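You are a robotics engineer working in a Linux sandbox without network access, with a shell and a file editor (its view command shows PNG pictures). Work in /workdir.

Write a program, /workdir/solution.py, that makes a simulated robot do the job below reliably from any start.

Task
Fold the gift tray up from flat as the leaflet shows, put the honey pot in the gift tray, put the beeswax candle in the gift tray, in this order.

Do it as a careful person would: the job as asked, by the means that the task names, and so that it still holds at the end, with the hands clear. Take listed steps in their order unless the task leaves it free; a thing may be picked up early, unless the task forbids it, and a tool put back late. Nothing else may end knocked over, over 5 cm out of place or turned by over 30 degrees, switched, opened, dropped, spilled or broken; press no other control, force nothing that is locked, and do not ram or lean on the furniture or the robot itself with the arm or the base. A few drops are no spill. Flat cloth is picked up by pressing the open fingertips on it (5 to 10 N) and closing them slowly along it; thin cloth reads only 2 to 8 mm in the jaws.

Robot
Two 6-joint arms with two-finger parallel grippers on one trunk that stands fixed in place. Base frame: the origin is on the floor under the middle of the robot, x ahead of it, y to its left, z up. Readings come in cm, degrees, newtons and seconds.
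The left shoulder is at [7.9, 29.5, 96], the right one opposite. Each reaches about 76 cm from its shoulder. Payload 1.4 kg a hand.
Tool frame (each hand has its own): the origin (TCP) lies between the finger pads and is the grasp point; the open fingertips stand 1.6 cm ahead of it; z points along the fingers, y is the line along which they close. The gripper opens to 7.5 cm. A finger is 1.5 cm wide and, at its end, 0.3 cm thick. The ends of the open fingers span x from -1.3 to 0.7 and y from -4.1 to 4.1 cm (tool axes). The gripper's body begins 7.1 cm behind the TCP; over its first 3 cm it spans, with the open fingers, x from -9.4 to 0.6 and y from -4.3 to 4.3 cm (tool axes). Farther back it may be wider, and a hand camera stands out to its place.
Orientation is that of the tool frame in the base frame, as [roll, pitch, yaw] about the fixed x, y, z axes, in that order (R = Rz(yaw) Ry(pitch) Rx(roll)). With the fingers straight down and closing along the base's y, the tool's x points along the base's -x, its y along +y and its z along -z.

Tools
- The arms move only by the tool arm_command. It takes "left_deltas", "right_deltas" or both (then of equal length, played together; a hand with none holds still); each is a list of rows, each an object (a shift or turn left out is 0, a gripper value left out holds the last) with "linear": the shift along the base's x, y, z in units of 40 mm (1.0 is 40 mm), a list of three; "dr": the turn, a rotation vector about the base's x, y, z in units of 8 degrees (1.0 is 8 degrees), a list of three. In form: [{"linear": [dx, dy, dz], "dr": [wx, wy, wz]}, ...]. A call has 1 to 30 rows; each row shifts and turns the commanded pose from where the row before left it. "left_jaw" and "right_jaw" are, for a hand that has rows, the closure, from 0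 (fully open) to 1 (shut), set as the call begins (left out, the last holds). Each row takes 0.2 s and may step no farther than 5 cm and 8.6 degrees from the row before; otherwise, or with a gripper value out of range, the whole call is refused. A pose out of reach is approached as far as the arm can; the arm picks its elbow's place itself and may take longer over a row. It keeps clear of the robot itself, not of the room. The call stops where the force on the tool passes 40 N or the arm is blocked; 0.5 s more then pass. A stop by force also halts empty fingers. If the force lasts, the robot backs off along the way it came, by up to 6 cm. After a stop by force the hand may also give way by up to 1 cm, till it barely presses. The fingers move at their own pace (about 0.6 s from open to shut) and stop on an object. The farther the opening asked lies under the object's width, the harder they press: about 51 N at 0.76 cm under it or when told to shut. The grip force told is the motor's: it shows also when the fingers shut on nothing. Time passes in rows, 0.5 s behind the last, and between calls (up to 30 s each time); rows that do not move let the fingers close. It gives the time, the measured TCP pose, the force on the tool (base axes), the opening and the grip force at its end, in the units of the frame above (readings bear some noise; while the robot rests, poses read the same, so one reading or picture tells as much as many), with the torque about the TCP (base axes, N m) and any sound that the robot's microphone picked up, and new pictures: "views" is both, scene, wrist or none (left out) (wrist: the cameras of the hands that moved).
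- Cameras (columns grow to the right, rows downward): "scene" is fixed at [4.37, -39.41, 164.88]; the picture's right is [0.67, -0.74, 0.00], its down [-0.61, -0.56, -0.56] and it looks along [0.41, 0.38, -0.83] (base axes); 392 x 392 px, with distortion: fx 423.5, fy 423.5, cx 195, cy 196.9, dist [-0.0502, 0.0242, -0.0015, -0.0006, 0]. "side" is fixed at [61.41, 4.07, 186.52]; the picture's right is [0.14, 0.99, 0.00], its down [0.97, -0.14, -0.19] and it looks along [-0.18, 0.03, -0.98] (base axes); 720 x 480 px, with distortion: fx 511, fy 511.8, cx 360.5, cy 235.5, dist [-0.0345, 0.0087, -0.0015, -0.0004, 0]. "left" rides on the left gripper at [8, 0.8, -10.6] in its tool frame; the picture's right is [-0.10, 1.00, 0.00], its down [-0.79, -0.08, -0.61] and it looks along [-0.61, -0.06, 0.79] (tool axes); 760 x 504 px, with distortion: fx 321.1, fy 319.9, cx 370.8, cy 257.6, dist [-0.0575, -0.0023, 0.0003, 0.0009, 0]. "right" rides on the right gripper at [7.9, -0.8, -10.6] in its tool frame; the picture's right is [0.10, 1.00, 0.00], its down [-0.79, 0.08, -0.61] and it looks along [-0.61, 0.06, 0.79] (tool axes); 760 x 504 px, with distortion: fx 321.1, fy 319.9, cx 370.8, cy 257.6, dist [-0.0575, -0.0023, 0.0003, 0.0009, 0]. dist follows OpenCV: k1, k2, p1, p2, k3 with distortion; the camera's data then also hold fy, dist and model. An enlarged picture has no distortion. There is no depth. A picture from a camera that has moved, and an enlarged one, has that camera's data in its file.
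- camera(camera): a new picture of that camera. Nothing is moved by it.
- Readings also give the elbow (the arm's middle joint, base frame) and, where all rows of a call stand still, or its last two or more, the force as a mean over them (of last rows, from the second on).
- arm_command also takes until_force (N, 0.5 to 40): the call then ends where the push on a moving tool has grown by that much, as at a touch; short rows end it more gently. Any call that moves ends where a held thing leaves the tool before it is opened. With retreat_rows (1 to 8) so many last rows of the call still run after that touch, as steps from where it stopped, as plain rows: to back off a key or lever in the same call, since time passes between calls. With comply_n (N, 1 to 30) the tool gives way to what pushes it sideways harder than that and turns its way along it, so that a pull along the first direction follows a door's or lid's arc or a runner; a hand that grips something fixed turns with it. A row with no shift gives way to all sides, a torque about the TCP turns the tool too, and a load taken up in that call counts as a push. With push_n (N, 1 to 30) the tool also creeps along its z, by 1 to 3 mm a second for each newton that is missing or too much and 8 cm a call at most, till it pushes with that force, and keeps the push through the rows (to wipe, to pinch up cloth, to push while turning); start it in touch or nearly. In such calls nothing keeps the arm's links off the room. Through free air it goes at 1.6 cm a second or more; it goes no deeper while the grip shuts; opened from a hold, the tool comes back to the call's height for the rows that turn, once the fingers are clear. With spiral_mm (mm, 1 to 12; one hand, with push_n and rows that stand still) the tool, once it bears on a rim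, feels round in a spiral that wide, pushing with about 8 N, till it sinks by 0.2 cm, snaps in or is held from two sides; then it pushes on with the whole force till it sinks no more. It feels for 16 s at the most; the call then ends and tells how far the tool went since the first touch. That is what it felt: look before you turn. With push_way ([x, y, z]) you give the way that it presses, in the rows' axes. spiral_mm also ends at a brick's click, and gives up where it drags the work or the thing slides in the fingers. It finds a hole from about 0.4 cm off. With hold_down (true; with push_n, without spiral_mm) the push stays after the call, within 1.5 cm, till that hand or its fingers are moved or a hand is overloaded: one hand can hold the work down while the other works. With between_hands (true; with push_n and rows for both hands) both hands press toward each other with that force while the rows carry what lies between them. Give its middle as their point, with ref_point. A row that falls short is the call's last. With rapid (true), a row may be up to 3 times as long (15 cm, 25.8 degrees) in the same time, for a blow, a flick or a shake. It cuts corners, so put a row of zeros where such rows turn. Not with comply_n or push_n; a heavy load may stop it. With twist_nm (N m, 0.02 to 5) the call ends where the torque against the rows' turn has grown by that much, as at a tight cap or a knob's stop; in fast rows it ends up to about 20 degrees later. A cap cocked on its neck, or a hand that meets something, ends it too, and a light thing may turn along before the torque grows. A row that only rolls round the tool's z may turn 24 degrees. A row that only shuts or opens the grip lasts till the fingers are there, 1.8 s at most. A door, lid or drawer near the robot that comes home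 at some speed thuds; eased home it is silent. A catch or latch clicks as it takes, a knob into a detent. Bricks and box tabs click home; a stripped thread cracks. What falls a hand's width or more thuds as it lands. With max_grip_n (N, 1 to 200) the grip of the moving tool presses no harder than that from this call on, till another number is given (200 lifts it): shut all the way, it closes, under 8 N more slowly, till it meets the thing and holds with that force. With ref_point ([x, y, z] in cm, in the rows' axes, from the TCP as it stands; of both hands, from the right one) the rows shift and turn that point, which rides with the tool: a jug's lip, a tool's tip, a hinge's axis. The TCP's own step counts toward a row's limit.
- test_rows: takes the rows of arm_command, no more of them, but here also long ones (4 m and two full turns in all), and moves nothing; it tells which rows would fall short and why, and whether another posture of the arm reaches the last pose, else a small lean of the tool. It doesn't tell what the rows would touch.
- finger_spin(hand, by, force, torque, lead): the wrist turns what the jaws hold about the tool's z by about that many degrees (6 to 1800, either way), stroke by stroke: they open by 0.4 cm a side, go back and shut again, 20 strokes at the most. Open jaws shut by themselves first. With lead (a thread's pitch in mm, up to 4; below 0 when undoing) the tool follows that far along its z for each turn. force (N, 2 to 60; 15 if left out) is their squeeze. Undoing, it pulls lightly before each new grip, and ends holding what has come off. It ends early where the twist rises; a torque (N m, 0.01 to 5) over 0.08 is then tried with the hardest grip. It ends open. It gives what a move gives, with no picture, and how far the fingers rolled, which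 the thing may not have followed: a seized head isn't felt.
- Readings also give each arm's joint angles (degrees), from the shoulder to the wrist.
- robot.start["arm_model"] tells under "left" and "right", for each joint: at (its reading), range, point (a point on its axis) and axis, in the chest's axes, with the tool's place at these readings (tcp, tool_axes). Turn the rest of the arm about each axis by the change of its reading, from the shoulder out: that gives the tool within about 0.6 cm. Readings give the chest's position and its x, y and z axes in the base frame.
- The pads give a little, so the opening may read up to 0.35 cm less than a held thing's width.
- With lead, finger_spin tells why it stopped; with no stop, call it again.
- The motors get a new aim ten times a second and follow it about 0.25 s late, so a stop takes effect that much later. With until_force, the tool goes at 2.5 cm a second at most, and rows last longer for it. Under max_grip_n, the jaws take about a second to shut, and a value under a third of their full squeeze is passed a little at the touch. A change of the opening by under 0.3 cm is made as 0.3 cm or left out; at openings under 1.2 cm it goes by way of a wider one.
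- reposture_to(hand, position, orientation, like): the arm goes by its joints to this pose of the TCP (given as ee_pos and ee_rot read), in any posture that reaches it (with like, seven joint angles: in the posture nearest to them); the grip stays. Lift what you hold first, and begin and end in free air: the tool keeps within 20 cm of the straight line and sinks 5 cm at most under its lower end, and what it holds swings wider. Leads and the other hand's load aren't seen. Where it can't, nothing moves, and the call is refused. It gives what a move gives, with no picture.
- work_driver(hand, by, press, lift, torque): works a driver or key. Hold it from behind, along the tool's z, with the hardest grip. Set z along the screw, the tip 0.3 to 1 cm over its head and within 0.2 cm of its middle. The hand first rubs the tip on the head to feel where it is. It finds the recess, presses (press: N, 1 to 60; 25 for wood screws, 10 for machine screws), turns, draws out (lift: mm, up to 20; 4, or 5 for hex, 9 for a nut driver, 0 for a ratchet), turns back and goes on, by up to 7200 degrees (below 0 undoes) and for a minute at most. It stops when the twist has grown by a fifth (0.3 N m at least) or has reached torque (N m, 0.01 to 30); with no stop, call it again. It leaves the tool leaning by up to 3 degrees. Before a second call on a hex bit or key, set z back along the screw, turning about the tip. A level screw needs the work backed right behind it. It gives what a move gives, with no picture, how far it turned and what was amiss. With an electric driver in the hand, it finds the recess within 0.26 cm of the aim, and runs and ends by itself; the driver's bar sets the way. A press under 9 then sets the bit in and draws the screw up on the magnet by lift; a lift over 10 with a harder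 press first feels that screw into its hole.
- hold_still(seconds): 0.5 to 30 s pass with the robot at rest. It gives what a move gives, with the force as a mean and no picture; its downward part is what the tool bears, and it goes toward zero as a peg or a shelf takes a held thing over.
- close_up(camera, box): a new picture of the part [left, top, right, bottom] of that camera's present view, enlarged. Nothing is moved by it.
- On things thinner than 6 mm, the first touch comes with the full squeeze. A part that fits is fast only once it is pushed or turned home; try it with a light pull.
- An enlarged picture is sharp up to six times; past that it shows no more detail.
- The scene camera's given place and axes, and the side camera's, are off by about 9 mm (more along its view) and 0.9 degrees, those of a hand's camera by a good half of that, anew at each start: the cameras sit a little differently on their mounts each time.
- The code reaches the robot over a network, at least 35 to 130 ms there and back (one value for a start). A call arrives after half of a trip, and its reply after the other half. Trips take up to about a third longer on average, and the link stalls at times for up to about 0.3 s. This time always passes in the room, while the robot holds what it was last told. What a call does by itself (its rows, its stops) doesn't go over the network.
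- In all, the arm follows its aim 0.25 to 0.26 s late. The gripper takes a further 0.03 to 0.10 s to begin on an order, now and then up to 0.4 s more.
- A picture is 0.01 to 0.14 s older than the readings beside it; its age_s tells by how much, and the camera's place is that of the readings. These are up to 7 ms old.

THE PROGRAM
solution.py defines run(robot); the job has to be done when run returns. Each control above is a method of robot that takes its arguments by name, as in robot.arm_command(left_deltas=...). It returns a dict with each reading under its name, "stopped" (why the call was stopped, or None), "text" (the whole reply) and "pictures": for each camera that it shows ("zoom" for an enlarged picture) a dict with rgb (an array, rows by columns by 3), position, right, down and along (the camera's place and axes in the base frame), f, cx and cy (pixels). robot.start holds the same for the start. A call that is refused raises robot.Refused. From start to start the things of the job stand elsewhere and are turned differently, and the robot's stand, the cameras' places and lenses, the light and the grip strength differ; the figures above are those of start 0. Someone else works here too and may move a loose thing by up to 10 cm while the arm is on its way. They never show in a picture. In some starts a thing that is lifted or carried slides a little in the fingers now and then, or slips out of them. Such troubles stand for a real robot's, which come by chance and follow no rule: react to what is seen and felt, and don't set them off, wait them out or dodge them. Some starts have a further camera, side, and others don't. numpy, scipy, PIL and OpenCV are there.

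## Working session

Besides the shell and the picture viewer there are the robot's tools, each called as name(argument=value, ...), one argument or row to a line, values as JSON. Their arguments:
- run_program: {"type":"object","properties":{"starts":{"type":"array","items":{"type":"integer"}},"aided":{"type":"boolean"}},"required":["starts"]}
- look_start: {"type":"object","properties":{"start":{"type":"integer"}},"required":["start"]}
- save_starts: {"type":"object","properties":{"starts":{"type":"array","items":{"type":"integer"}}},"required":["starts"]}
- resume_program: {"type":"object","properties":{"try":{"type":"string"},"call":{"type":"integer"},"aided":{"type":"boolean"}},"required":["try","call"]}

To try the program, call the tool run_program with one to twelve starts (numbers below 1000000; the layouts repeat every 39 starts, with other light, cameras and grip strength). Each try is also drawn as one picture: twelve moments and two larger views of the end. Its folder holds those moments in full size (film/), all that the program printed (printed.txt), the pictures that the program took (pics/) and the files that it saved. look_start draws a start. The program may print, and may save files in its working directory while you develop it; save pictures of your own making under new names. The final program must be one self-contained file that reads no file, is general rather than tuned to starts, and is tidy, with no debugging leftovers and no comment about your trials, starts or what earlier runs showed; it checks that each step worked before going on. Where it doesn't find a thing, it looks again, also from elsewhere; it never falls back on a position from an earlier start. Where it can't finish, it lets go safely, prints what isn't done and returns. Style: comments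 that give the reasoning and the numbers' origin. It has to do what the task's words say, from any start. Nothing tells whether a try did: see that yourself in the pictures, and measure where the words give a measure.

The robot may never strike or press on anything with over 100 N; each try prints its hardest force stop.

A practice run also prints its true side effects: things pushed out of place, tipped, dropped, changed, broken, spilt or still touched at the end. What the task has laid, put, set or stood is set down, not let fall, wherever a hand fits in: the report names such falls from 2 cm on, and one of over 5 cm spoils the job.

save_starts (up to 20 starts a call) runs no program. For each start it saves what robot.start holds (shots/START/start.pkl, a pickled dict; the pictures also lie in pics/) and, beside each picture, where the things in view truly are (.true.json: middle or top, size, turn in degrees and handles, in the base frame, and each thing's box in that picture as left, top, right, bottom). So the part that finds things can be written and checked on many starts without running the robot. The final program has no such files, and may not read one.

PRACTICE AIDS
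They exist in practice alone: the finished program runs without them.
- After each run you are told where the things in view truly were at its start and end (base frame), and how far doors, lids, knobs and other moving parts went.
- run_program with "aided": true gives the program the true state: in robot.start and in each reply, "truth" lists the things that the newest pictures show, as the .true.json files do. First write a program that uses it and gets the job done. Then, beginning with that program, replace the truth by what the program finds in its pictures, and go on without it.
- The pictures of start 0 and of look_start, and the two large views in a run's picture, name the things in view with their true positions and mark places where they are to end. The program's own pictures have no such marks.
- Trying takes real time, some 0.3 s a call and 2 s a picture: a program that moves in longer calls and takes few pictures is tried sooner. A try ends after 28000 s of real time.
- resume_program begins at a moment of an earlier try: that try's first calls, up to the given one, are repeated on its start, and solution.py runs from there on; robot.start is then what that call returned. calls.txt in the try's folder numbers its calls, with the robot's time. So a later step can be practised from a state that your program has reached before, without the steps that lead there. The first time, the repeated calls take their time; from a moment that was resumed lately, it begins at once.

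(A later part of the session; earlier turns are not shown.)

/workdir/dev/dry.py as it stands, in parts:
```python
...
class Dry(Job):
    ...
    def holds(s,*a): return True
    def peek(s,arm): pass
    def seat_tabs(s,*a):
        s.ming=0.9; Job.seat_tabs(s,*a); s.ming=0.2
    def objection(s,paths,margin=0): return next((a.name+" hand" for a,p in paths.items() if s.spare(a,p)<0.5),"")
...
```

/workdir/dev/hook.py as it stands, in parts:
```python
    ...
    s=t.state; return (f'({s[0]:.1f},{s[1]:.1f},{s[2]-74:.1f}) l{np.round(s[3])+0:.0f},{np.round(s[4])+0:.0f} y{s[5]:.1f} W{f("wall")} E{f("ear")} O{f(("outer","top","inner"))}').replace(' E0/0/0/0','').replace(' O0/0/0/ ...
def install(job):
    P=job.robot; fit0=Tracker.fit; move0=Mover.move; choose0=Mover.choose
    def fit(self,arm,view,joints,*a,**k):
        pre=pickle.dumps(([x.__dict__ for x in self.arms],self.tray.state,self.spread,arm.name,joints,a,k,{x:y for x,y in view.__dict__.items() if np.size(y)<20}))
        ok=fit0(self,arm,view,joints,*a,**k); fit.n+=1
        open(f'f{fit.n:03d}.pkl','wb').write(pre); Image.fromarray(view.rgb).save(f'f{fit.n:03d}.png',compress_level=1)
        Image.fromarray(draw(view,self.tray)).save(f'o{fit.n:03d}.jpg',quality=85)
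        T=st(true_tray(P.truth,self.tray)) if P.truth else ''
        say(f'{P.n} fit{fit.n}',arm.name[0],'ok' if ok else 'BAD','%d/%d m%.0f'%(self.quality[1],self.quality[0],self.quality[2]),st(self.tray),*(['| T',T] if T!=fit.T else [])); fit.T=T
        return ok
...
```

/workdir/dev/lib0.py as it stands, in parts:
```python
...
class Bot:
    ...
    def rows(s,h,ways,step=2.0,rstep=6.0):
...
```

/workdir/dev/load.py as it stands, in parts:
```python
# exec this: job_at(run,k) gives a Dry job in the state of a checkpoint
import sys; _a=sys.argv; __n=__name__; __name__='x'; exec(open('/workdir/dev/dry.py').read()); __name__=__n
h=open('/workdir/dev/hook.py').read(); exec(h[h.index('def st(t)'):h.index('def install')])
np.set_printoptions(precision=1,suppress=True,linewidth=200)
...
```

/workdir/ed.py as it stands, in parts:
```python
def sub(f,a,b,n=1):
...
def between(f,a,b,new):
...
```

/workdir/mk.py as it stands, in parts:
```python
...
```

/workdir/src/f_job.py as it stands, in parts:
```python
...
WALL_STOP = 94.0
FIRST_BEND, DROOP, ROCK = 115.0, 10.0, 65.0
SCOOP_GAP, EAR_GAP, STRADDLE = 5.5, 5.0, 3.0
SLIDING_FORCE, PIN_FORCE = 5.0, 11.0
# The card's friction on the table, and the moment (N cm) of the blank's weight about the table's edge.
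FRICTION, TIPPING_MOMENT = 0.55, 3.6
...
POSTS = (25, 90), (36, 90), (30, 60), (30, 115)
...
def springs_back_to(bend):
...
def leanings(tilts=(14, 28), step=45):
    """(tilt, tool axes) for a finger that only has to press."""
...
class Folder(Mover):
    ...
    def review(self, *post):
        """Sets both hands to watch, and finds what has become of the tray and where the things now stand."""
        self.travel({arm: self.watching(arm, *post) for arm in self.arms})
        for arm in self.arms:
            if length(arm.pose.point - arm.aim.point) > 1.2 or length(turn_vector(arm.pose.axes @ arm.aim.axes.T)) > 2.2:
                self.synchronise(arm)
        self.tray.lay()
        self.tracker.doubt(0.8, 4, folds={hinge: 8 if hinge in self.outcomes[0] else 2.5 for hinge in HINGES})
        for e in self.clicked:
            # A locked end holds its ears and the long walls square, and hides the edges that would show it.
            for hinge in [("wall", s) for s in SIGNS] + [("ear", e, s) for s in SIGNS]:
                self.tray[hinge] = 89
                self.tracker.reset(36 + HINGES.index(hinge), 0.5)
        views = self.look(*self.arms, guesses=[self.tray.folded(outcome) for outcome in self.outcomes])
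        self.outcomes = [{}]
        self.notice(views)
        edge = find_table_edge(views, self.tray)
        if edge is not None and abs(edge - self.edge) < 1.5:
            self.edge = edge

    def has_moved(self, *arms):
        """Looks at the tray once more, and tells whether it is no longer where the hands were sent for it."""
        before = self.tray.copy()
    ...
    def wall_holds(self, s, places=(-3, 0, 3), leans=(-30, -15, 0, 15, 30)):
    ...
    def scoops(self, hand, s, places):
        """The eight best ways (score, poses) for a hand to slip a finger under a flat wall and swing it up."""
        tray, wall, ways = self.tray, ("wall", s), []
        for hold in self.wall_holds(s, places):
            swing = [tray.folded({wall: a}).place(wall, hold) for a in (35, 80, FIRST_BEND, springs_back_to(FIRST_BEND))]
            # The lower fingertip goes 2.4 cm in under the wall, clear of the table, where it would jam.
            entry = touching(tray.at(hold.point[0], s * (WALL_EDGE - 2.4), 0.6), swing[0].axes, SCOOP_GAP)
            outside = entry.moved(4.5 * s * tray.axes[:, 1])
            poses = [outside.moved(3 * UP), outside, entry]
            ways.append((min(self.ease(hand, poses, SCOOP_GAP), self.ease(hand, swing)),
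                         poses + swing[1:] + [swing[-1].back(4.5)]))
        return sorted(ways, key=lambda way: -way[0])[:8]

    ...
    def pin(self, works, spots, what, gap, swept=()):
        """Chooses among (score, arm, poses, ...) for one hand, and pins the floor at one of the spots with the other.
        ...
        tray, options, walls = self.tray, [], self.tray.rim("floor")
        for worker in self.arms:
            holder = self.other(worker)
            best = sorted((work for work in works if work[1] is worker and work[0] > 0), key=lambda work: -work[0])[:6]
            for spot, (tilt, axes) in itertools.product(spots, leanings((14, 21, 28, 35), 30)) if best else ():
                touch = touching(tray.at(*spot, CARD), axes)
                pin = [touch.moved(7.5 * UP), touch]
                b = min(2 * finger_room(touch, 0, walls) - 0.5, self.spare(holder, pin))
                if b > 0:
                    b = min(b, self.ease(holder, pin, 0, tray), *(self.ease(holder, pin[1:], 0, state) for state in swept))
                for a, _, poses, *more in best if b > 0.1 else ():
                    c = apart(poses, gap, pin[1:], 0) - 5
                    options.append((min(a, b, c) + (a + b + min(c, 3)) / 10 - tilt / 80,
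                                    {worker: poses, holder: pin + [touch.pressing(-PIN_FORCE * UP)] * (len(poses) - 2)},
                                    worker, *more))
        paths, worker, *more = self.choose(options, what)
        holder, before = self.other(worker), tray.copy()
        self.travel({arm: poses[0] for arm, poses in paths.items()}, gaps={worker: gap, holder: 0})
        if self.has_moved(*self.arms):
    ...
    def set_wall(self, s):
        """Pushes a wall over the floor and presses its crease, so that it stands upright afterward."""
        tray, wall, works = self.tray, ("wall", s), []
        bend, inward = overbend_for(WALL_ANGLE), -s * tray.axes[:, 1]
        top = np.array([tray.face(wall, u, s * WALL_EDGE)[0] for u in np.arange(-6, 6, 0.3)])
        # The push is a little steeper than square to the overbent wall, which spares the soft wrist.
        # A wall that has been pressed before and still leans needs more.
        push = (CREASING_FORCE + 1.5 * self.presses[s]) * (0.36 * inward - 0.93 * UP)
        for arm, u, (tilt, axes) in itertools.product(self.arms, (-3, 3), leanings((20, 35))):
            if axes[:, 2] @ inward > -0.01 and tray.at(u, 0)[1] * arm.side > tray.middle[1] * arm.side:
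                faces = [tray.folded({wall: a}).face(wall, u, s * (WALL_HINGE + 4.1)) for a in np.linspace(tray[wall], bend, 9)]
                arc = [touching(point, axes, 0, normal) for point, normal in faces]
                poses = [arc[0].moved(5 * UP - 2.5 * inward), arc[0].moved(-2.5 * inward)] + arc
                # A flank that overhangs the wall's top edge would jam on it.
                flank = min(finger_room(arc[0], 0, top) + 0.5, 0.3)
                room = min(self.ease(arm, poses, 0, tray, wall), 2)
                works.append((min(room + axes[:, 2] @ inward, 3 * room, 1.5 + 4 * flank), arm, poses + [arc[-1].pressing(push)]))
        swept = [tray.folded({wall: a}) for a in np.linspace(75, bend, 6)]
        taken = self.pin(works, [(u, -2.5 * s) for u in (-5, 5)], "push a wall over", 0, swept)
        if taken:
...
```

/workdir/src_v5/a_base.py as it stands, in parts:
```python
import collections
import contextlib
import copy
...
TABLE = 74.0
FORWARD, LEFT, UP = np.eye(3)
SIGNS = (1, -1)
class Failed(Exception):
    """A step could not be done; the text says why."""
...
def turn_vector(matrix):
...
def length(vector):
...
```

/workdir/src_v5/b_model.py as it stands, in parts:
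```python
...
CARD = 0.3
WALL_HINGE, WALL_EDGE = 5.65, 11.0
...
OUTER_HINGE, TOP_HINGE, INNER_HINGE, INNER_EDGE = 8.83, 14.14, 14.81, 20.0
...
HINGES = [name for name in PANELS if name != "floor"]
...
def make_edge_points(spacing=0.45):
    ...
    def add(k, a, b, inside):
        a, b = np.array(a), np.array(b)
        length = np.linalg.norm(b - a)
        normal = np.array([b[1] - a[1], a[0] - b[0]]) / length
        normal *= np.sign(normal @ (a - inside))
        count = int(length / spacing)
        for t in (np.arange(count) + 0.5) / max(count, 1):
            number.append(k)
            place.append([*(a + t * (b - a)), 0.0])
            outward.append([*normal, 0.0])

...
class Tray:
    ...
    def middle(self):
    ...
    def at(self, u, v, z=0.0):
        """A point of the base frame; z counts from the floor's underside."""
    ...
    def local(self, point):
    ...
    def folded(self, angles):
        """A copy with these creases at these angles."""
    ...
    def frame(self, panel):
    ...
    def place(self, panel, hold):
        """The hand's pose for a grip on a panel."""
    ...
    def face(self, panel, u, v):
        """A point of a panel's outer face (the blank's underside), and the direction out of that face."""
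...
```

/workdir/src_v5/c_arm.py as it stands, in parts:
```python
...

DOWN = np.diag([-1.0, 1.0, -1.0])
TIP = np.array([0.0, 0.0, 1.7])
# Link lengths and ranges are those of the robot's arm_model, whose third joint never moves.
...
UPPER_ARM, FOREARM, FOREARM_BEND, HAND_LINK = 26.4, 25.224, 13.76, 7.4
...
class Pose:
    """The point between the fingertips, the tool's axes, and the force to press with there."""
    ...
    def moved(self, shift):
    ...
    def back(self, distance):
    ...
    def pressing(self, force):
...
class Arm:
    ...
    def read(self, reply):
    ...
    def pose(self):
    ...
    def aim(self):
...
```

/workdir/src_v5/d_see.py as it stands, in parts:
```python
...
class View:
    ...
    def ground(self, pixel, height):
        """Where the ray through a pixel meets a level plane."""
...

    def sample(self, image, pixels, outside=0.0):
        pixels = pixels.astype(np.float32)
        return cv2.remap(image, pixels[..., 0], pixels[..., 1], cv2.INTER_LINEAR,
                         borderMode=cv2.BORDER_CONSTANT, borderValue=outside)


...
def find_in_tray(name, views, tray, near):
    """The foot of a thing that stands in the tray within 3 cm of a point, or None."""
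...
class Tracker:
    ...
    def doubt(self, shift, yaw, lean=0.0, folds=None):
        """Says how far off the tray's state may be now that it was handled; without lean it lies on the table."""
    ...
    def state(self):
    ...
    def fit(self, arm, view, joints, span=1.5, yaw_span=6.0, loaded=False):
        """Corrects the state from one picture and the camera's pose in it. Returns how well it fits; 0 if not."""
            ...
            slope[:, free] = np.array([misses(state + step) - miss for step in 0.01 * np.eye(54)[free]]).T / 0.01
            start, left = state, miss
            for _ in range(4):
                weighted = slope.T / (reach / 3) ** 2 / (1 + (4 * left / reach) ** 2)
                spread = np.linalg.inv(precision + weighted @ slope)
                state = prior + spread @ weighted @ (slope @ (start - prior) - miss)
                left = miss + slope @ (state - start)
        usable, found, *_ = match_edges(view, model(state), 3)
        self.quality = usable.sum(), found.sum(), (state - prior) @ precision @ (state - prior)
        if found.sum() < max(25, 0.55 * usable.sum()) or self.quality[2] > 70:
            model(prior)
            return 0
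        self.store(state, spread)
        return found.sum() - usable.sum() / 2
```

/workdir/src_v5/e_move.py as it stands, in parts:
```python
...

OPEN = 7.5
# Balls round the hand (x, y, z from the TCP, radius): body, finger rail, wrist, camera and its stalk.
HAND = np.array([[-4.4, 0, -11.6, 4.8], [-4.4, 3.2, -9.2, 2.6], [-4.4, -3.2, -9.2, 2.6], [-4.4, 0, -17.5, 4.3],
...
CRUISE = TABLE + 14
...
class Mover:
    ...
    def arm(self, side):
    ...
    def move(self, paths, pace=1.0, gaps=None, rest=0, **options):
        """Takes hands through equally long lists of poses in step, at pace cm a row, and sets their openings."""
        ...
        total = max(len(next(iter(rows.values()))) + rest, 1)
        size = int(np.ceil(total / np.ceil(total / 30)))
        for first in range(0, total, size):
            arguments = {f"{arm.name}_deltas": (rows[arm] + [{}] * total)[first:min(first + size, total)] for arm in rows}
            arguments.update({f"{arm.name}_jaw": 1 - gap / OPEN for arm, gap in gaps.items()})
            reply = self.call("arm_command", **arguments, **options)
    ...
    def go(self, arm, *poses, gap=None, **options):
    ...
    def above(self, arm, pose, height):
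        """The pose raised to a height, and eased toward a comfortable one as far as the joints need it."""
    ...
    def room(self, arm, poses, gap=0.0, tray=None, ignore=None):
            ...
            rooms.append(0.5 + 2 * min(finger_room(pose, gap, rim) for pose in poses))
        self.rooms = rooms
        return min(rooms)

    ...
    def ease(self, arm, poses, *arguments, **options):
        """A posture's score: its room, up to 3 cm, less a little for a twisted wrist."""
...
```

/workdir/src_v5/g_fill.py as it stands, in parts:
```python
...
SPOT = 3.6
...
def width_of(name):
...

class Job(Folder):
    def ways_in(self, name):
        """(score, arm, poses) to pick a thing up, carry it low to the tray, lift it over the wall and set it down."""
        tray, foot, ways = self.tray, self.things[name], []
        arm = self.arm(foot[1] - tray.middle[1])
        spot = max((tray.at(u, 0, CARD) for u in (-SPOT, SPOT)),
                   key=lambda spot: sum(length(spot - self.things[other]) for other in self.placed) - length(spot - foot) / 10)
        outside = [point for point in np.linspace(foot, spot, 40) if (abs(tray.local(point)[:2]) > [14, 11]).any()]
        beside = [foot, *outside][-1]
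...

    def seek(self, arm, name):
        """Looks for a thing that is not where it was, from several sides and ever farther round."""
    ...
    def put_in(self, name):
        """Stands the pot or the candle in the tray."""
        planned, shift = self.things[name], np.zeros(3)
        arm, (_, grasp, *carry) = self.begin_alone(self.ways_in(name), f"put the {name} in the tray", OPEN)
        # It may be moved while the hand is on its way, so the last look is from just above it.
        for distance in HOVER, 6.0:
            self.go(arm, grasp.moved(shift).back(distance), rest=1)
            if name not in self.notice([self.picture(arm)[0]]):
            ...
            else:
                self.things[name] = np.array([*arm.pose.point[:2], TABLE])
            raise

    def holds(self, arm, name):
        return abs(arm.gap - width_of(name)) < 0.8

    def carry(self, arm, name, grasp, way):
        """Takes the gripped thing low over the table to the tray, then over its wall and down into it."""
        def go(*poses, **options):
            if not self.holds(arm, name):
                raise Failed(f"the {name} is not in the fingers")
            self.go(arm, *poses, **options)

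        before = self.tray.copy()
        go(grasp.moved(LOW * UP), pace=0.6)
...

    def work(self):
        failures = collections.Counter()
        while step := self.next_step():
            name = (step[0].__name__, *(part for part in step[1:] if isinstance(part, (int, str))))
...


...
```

View /workdir/v.png

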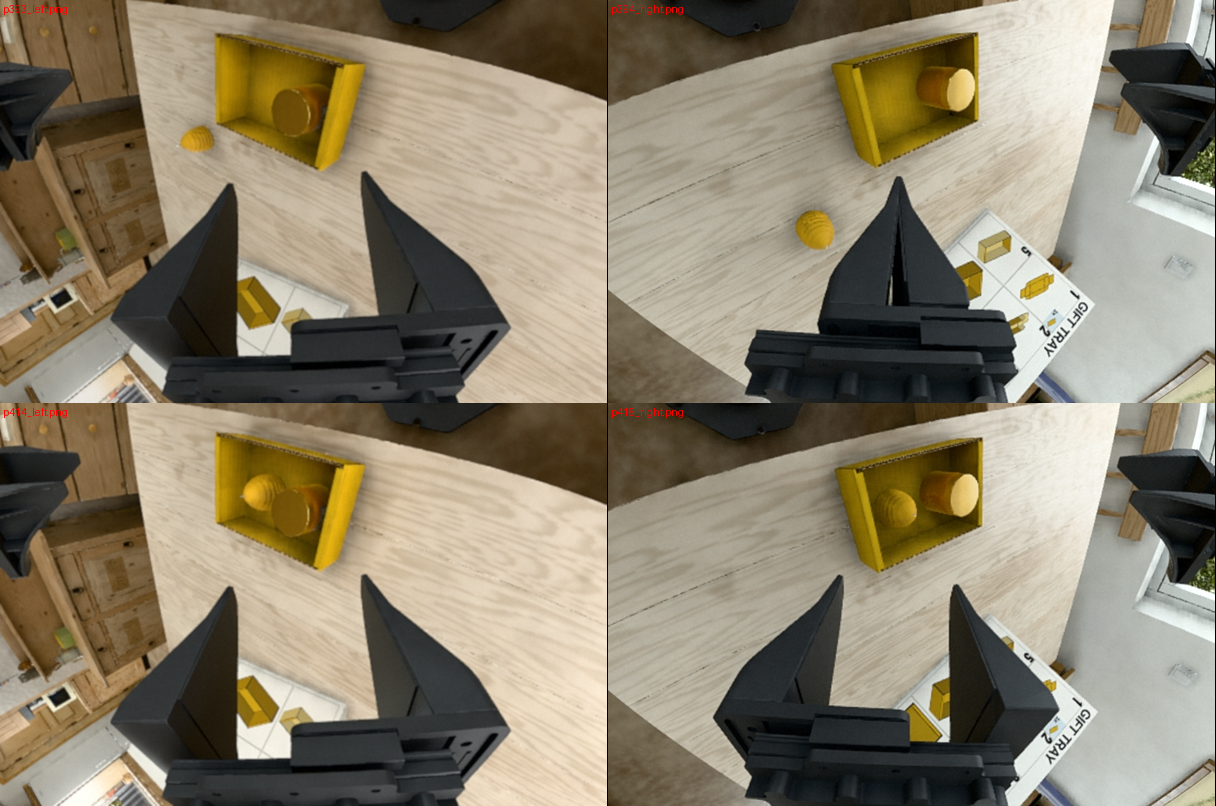

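```bash
cd /workdir && python3 - <<'E'
exec(open('/workdir/ed.py').read())
sub('src/f_job.py','''        """Sets both hands to watch, and finds what has become of the tray and where the things now stand."""''',
'''        """Sets both hands to watch, finds what has become of the tray and the things, and returns the views."""''')
sub('src/f_job.py','''            self.edge = edge

''','''            self.edge = edge
        return views

''')
sub('src/g_fill.py','''        planned, shift = self.things[name], np.zeros(3)
        arm, (_, grasp''','''        planned, shift = self.things[name], np.zeros(3)
        # Its last known place is in the tray only if it got lost from sight there.
        if (abs(self.tray.local(planned)[:2]) < [OUTER_HINGE, WALL_HINGE]).all():
            return self.seek(self.arm(planned[1]), name)
        arm, (_, grasp''')
sub('src/g_fill.py','''                self.things[name] = np.array([*arm.pose.point[:2], TABLE])
            raise

''','''                self.things[name] = np.array([*arm.pose.point[:2], TABLE])
            raise
        self.confirm(name)

    def confirm(self, name):
        """Looks into the tray, from several sides if need be, for a thing that was set down there."""
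        for post in POSTS:
            views = self.review(*post)
            if find_in_tray(name, views, self.tray, self.things[name]) is not None:
                return
        del self.placed[name]
        raise Failed(f"the {name} was not seen in the tray")

''')
sub('src/d_see.py','''        self.quality = usable.sum(), found.sum(), (state - prior) @ precision @ (state - prior)
        if found.sum() < max(25, 0.55 * usable.sum()) or self.quality[2] > 70:''','''        # A right fit finds 70 to 90 % of the edges and lies within a few spreads of what was expected.
        surprise = (state - prior) @ precision @ (state - prior)
        if found.sum() < max(25, 0.55 * usable.sum()) or surprise > 70:''')
sub('src/e_move.py','''        self.rooms = rooms
''','')
sub('src/b_model.py','''        length = np.linalg.norm(b - a)
        normal = np.array([b[1] - a[1], a[0] - b[0]]) / length
        normal *= np.sign(normal @ (a - inside))
        count = int(length / spacing)
''','''        normal = np.array([b[1] - a[1], a[0] - b[0]]) / length(b - a)
        normal *= np.sign(normal @ (a - inside))
        count = int(length(b - a) / spacing)
''')
sub('dev/hook.py','''ok=fit0(self,arm,view,joints,*a,**k); fit.n+=1''','''ok=fit0(self,arm,view,joints,*a,**k); fit.n+=1; self.quality=QUAL[0]''')
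sub('dev/hook.py','''def install(job):
''','''QUAL=[0]; _me=match_edges
def match_edges(*a):
    r=_me(*a); QUAL[0]=(r[0].sum(),r[1].sum(),0); return r
def install(job):
''')
E
cat src/*.py > /tmp/all.py; awk 'length>120{print FILENAME":"FNR": "length}' src/*.py; python3 -m pyflakes /tmp/all.py 2>&1 | head; python3 - <<'E'
import ast,re,collections
s=open('/tmp/all.py').read(); t=ast.parse(s)
loads=collections.Counter()
for n in ast.walk(t):
    if isinstance(n,ast.Name) and isinstance(n.ctx,ast.Load): loads[n.id]+=1
    if isinstance(n,ast.Attribute) and isinstance(n.ctx,ast.Load): loads[n.attr]+=1
for n in ast.walk(t):
    if isinstance(n,(ast.FunctionDef,ast.ClassDef)) and not loads[n.name] and not n.name.startswith('__'): print('unused def',n.name)
    if isinstance(n,ast.Attribute) and isinstance(n.ctx,ast.Store) and not loads[n.attr]: print('unused attr',n.attr)
for n in t.body:
    if isinstance(n,ast.Assign):
        for x in ast.walk(n):
            if isinstance(x,ast.Name) and isinstance(x.ctx,ast.Store) and not loads[x.id]: print('unused const',x.id)
for f in ast.walk(t):
    if isinstance(f,ast.FunctionDef):
        l={x.id for x in ast.walk(f) if isinstance(x,ast.Name) and isinstance(x.ctx,ast.Load)}
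        for a in f.args.args+f.args.kwonlyargs:
            if a.arg not in l and a.arg!='self': print('unused arg',f.name,a.arg)
        for x in ast.walk(f):
            if isinstance(x,ast.Name) and isinstance(x.ctx,ast.Store) and x.id not in l and x.id!='_': print('unused var',f.name,x.id)
E
```

```text
src/c_arm.py:76: 122
src/c_arm.py:96: 122
src/e_move.py:109: 122
src/e_move.py:238: 124
src/e_move.py:246: 126
src/e_move.py:287: 121
src/e_move.py:294: 123
src/f_job.py:126: 121
src/f_job.py:190: 123
src/f_job.py:234: 121
src/f_job.py:292: 125
src/f_job.py:393: 123
src/f_job.py:430: 123
src/f_job.py:460: 128
src/f_job.py:466: 129
src/f_job.py:517: 128
src/f_job.py:643: 122
src/g_fill.py:23: 127
src/g_fill.py:36: 121
src/g_fill.py:114: 123
src/g_fill.py:132: 122
python3.13: No module named pyflakes
unused def ground
unused const _
unused const _
unused const _
unused const _
unused var set_wall tilt
```

```bash
cd /workdir && grep -n "ground" dev/truth.py dev/hook.py src/*.py | head; for x in c_arm:76 c_arm:96 e_move:109 e_move:238 e_move:246 e_move:287 e_move:294 f_job:126 f_job:190 f_job:234 f_job:292 f_job:393 f_job:430 f_job:460 f_job:466 f_job:517 f_job:643 g_fill:23 g_fill:36 g_fill:114 g_fill:132; do sed -n "${x#*:}p" src/${x%:*}.py; done; cat ed.py
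```

```text
src/d_see.py:36:    def ground(self, pixel, height):
    elbow = np.degrees(np.arccos(np.clip((span ** 2 - UPPER_ARM ** 2 - FOREARM ** 2) / (2 * UPPER_ARM * FOREARM), -1, 1)))
        self.mount = (picture["position"] - tcp) @ axes, np.array([picture[k] for k in ("right", "down", "along")]) @ axes
            arguments = {f"{arm.name}_deltas": (rows[arm] + [{}] * total)[first:min(first + size, total)] for arm in rows}
            marks = {arm: (margin, np.array([[p.point, *p.axes] for p in poses]).tobytes()) for arm, poses in paths.items()}
                barred.update(marks[arm] for arm in paths if f"{arm.name} hand" in objection and "other arm" not in objection)
                    scores = [score or tracker.fit(*picture, 0.5, 2, loaded) for score, picture in zip(scores, pictures)]
            tracker.doubt(6, 20, 6.0 * (abs(self.tray.state[3:5]).max() > 2), {h: 8.0 for h in HINGES if self.tray[h] > 5})
            if length(arm.pose.point - arm.aim.point) > 1.2 or length(turn_vector(arm.pose.axes @ arm.aim.axes.T)) > 2.2:
        self.move({arm: [arm.pose.moved(UP), arm.pose.moved([0, 2 * arm.side, 6])] for arm in self.arms}, pace=2.5, rest=1)
            swing = [tray.folded({wall: a}).place(wall, hold) for a in (35, 80, FIRST_BEND, springs_back_to(FIRST_BEND))]
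            poses = [touch.moved([3.5, 0, 3]), touch, touch.moved(-0.25 * lever * UP).pressing(-TIPPING_MOMENT / lever * UP),
        """Drags the tray by a wall through one of these lists of stages; through half of it if the wrist can't do more."""
                    b = min(b, self.ease(holder, pin, 0, tray), *(self.ease(holder, pin[1:], 0, state) for state in swept))
                faces = [tray.folded({wall: a}).face(wall, u, s * (WALL_HINGE + 4.1)) for a in np.linspace(tray[wall], bend, 9)]
                works.append((min(room + axes[:, 2] @ inward, 3 * room, 1.5 + 4 * flank), arm, poses + [arc[-1].pressing(push)]))
            poses = [tray.place(wall, hold).back(4.5), tray.place(wall, hold), tray.folded({wall: WALL_STOP}).place(wall, hold)]
        todo = ([(self.set_wall, s) for s in walls if tray["wall", s] < 84 and max(tray["ear", e, s] for e in SIGNS) < 45]
                   key=lambda spot: sum(length(spot - self.things[other]) for other in self.placed) - length(spot - foot) / 10)
                ways.append((min(a, b) + (a + b) / 10 - tilt / 100 - abs(spin) / 500 if b > 0 else b, arm, pick + carry))
        self.go(arm, Pose(arm.pose.point * [1, 1, 0] + arm.aim.point * UP, arm.aim.axes), gap=width_of(name) + 1.6, rest=3)
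                way.append(self.above(arm, way[-1].moved(max(26 - arm.side * out.point[1], 0) * arm.side * LEFT), CRUISE))
def sub(f,a,b,n=1):
    f='/workdir/'+f; s=open(f).read(); assert s.count(a)>=1,(f,a); assert n==0 or s.count(a)==1,(f,a,'many'); open(f,'w').write(s.replace(a,b))
def between(f,a,b,new):
    f='/workdir/'+f; s=open(f).read(); i=s.index(a); j=s.index(b,i) if b else len(s); open(f,'w').write(s[:i]+new+s[j:])
```

```bash
cd /workdir && python3 - <<'E'
exec(open('/workdir/ed.py').read())
between('src/d_see.py','    def ground(self','    def sample(self','')
sub('src/a_base.py','import collections\n','''"""Folds the gift tray up from flat, then stands the honey pot and the beeswax candle in it.

The leaflet's order is: long walls up, ears in, end flaps up and rolled over the ears till their tabs click.
The robot has no tool to get under the flat card, so it seesaws the blank on the table's edge for the
first wall, and tips it up by that wall for the second. Card springs back, so each crease is overbent and held.

Only the hands' cameras are used. A jointed model of the tray is fitted to its cut edges in their pictures,
which also calibrates the arms. After each step both hands look at the tray again, and the next step is
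chosen from the angles that are seen, so a step that has not worked is simply done again.
"""

import collections
''')
sub('src/c_arm.py','''    elbow = np.degrees(np.arccos(np.clip((span ** 2 - UPPER_ARM ** 2 - FOREARM ** 2) / (2 * UPPER_ARM * FOREARM), -1, 1)))
''','''    cosine = (span ** 2 - UPPER_ARM ** 2 - FOREARM ** 2) / (2 * UPPER_ARM * FOREARM)
    elbow = np.degrees(np.arccos(np.clip(cosine, -1, 1)))
''')
sub('src/c_arm.py','''        self.mount = (picture["position"] - tcp) @ axes, np.array([picture[k] for k in ("right", "down", "along")]) @ axes
''','''        camera_axes = np.array([picture["right"], picture["down"], picture["along"]])
        self.mount = (picture["position"] - tcp) @ axes, camera_axes @ axes
''')
sub('src/c_arm.py','''DOWN = np.diag([-1.0, 1.0, -1.0])
TIP =''','''# The tool's axes with the fingers straight down, and the fingertips' place in the tool frame.
DOWN = np.diag([-1.0, 1.0, -1.0])
TIP =''')
sub('src/e_move.py','''        size = int(np.ceil(total / np.ceil(total / 30)))
        for first in range(0, total, size):
            arguments = {f"{arm.name}_deltas": (rows[arm] + [{}] * total)[first:min(first + size, total)] for arm in rows}
''','''        # A call takes 30 rows at most.
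        size = int(np.ceil(total / np.ceil(total / 30)))
        for first in range(0, total, size):
            batch = slice(first, min(first + size, total))
            arguments = {f"{arm.name}_deltas": (rows[arm] + [{}] * total)[batch] for arm in rows}
''')
sub('src/e_move.py','''            marks = {arm: (margin, np.array([[p.point, *p.axes] for p in poses]).tobytes()) for arm, poses in paths.items()}
''','''            marks = {arm: (margin, np.array([[p.point, *p.axes] for p in poses]).tobytes())
                     for arm, poses in paths.items()}
''')
sub('src/e_move.py','''                barred.update(marks[arm] for arm in paths if f"{arm.name} hand" in objection and "other arm" not in objection)
''','''                if "other arm" not in objection:
                    barred.update(marks[arm] for arm in paths if f"{arm.name} hand" in objection)
''')
sub('src/e_move.py','''                    scores = [score or tracker.fit(*picture, 0.5, 2, loaded) for score, picture in zip(scores, pictures)]
''','''                    scores = [score or tracker.fit(*picture, 0.5, 2, loaded)
                              for score, picture in zip(scores, pictures)]
''')
sub('src/e_move.py','''            tracker.doubt(6, 20, 6.0 * (abs(self.tray.state[3:5]).max() > 2), {h: 8.0 for h in HINGES if self.tray[h] > 5})
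''','''            tipped = abs(self.tray.state[3:5]).max() > 2
            tracker.doubt(6, 20, 6.0 * tipped, {hinge: 8.0 for hinge in HINGES if self.tray[hinge] > 5})
''')
sub('src/e_move.py','''OPEN = 7.5
''','''# The gripper's widest opening.
OPEN = 7.5
''')
sub('src/f_job.py','''            if length(arm.pose.point - arm.aim.point) > 1.2 or length(turn_vector(arm.pose.axes @ arm.aim.axes.T)) > 2.2:
''','''            # Friction leaves a free hand up to 1 cm and 2 degrees off; more means that its command has drifted.
            twist = turn_vector(arm.pose.axes @ arm.aim.axes.T)
            if length(arm.pose.point - arm.aim.point) > 1.2 or length(twist) > 2.2:
''')
sub('src/f_job.py','''        self.move({arm: [arm.pose.moved(UP), arm.pose.moved([0, 2 * arm.side, 6])] for arm in self.arms}, pace=2.5, rest=1)
''','''        lifts = {arm: [arm.pose.moved(UP), arm.pose.moved([0, 2 * arm.side, 6])] for arm in self.arms}
        self.move(lifts, pace=2.5, rest=1)
''')
sub('src/f_job.py','''        tray, wall, ways = self.tray, ("wall", s), []
        for hold in self.wall_holds(s, places):
            swing = [tray.folded({wall: a}).place(wall, hold) for a in (35, 80, FIRST_BEND, springs_back_to(FIRST_BEND))]
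''','''        tray, wall, ways = self.tray, ("wall", s), []
        angles = 35, 80, FIRST_BEND, springs_back_to(FIRST_BEND)
        for hold in self.wall_holds(s, places):
            swing = [tray.folded({wall: a}).place(wall, hold) for a in angles]
''')
sub('src/f_job.py','''            poses = [touch.moved([3.5, 0, 3]), touch, touch.moved(-0.25 * lever * UP).pressing(-TIPPING_MOMENT / lever * UP),
                     touch.moved([0.4, 0, 0.4])]
''','''            pressed = touch.moved(-0.25 * lever * UP).pressing(-TIPPING_MOMENT / lever * UP)
            poses = [touch.moved([3.5, 0, 3]), touch, pressed, touch.moved([0.4, 0, 0.4])]
''')
sub('src/f_job.py','''"""Drags the tray by a wall through one of these lists of stages; through half of it if the wrist can't do more."""''',
'''"""Drags the tray by a wall through one of these lists of stages, or half of it if the wrist can't do more."""''')
sub('src/f_job.py','''                    b = min(b, self.ease(holder, pin, 0, tray), *(self.ease(holder, pin[1:], 0, state) for state in swept))
''','''                    b = min(b, self.ease(holder, pin, 0, tray),
                            *(self.ease(holder, pin[1:], 0, state) for state in swept))
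''')
sub('src/f_job.py','''        for arm, u, (tilt, axes) in itertools.product(self.arms, (-3, 3), leanings((20, 35))):
            if axes[:, 2] @ inward > -0.01 and tray.at(u, 0)[1] * arm.side > tray.middle[1] * arm.side:
                faces = [tray.folded({wall: a}).face(wall, u, s * (WALL_HINGE + 4.1)) for a in np.linspace(tray[wall], bend, 9)]
''','''        states = [tray.folded({wall: a}) for a in np.linspace(tray[wall], bend, 9)]
        for arm, u, (_, axes) in itertools.product(self.arms, (-3, 3), leanings((20, 35))):
            if axes[:, 2] @ inward > -0.01 and tray.at(u, 0)[1] * arm.side > tray.middle[1] * arm.side:
                faces = [state.face(wall, u, s * (WALL_HINGE + 4.1)) for state in states]
''')
sub('src/f_job.py','''                works.append((min(room + axes[:, 2] @ inward, 3 * room, 1.5 + 4 * flank), arm, poses + [arc[-1].pressing(push)]))
''','''                score = min(room + axes[:, 2] @ inward, 3 * room, 1.5 + 4 * flank)
                works.append((score, arm, poses + [arc[-1].pressing(push)]))
''')
sub('src/f_job.py','''            poses = [tray.place(wall, hold).back(4.5), tray.place(wall, hold), tray.folded({wall: WALL_STOP}).place(wall, hold)]
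''','''            pose = tray.place(wall, hold)
            poses = [pose.back(4.5), pose, tray.folded({wall: WALL_STOP}).place(wall, hold)]
''')
sub('src/f_job.py','''        todo = ([(self.set_wall, s) for s in walls if tray["wall", s] < 84 and max(tray["ear", e, s] for e in SIGNS) < 45]
''','''        # Folded ears stop their wall, so only one without them can be pushed over.
        free = [s for s in walls if max(tray["ear", e, s] for e in SIGNS) < 45]
        todo = ([(self.set_wall, s) for s in free if tray["wall", s] < 84]
''')
sub('src/f_job.py','''FIRST_BEND, DROOP, ROCK = 115.0, 10.0, 65.0
SCOOP_GAP, EAR_GAP, STRADDLE = 5.5, 5.0, 3.0
SLIDING_FORCE''','''# A gripped wall is first bent as far as the hand follows it with ease, and its crease opens by DROOP under the
# blank's weight. Rocking the tray up by ROCK leaves an end flap 32 degrees up, enough to get a finger under it.
FIRST_BEND, DROOP, ROCK = 115.0, 10.0, 65.0
# Openings that leave room for a cm of error: round a lying wall, round an ear that is askew, round a standing panel.
SCOOP_GAP, EAR_GAP, STRADDLE = 5.5, 5.0, 3.0
# A finger drags the blank with the first force; with the second it holds the floor against about 6 N sideways.
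SLIDING_FORCE''')
sub('src/g_fill.py','''        spot = max((tray.at(u, 0, CARD) for u in (-SPOT, SPOT)),
                   key=lambda spot: sum(length(spot - self.things[other]) for other in self.placed) - length(spot - foot) / 10)
''','''        # The free half of the tray, or else the nearer one.
        taken = [self.things[other] for other in self.placed]
        spot = max((tray.at(u, 0, CARD) for u in (-SPOT, SPOT)),
                   key=lambda point: sum(length(point - other) for other in taken) - length(point - foot) / 10)
''')
sub('src/g_fill.py','''                ways.append((min(a, b) + (a + b) / 10 - tilt / 100 - abs(spin) / 500 if b > 0 else b, arm, pick + carry))
''','''                if b > 0:
                    ways.append((min(a, b) + (a + b) / 10 - tilt / 100 - abs(spin) / 500, arm, pick + carry))
''')
sub('src/g_fill.py','''        self.go(arm, Pose(arm.pose.point * [1, 1, 0] + arm.aim.point * UP, arm.aim.axes), gap=width_of(name) + 1.6, rest=3)
''','''        # The hand is aimed where it truly is, so that it does not spring aside and push the thing as it opens.
        relaxed = Pose(arm.pose.point * [1, 1, 0] + arm.aim.point * UP, arm.aim.axes)
        self.go(arm, relaxed, gap=width_of(name) + 1.6, rest=3)
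''')
sub('src/g_fill.py','''                way.append(self.above(arm, way[-1].moved(max(26 - arm.side * out.point[1], 0) * arm.side * LEFT), CRUISE))
''','''                aside = max(26 - arm.side * out.point[1], 0) * arm.side * LEFT
                way.append(self.above(arm, way[-1].moved(aside), CRUISE))
''')
sub('src/g_fill.py','''    def work(self):
        failures''','''    def work(self):
        """Does one step after the other, each followed by a look; after two failures the tray is shifted."""
        failures''')
sub('src/g_fill.py','''class Job(Folder):
''','''class Job(Folder):
    """The whole job: the folding, then the pot, then the candle."""

''')
sub('dev/dry.py','''    def peek(s,arm): pass
''','''    def peek(s,arm): pass
    def confirm(s,name): pass
''')
E
awk 'length>120{print FILENAME":"FNR": "length}' src/*.py; python3 dev/dry.py 60 2 6 28 | cut -c1-400
```

```text
2 e14 (37,2) ok | slide 3.7, slide 3.4, seesaw 1.7, tip 1.7, drag 4.8, drag 6.4, push 2.2, push 0.3, fold 1.9, fold 0.7, fold 2.0, fold 0.9, rock 1.6, rock 1.6, roll 0.8, roll 0.5, put 2.6, put 1.9 | 575s cpu 18s
6 e32 (39,0) ok | slide 3.0, slide 3.0, seesaw 2.2, tip 3.5, drag 4.7, drag 6.3, push 2.2, push 2.3, fold 1.9, fold 0.7, fold 2.0, fold 0.9, rock 1.6, rock 1.6, roll 0.8, roll 0.5, put 2.4, put 1.9 | 575s cpu 18s
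28 e32 (40,4) ok | slide 2.4, slide 2.9, seesaw 2.2, tip 3.4, drag 5.3, drag 6.2, push 2.5, push 1.4, fold 0.7, fold 1.1, fold 0.7, fold 1.1, rock 1.6, rock 1.5, roll 0.8, roll 0.6, put 2.4, put 1.9 | 576s cpu 19s
```

```bash
cd /workdir && python3 mk.py 45
```

```text
(no output)
```

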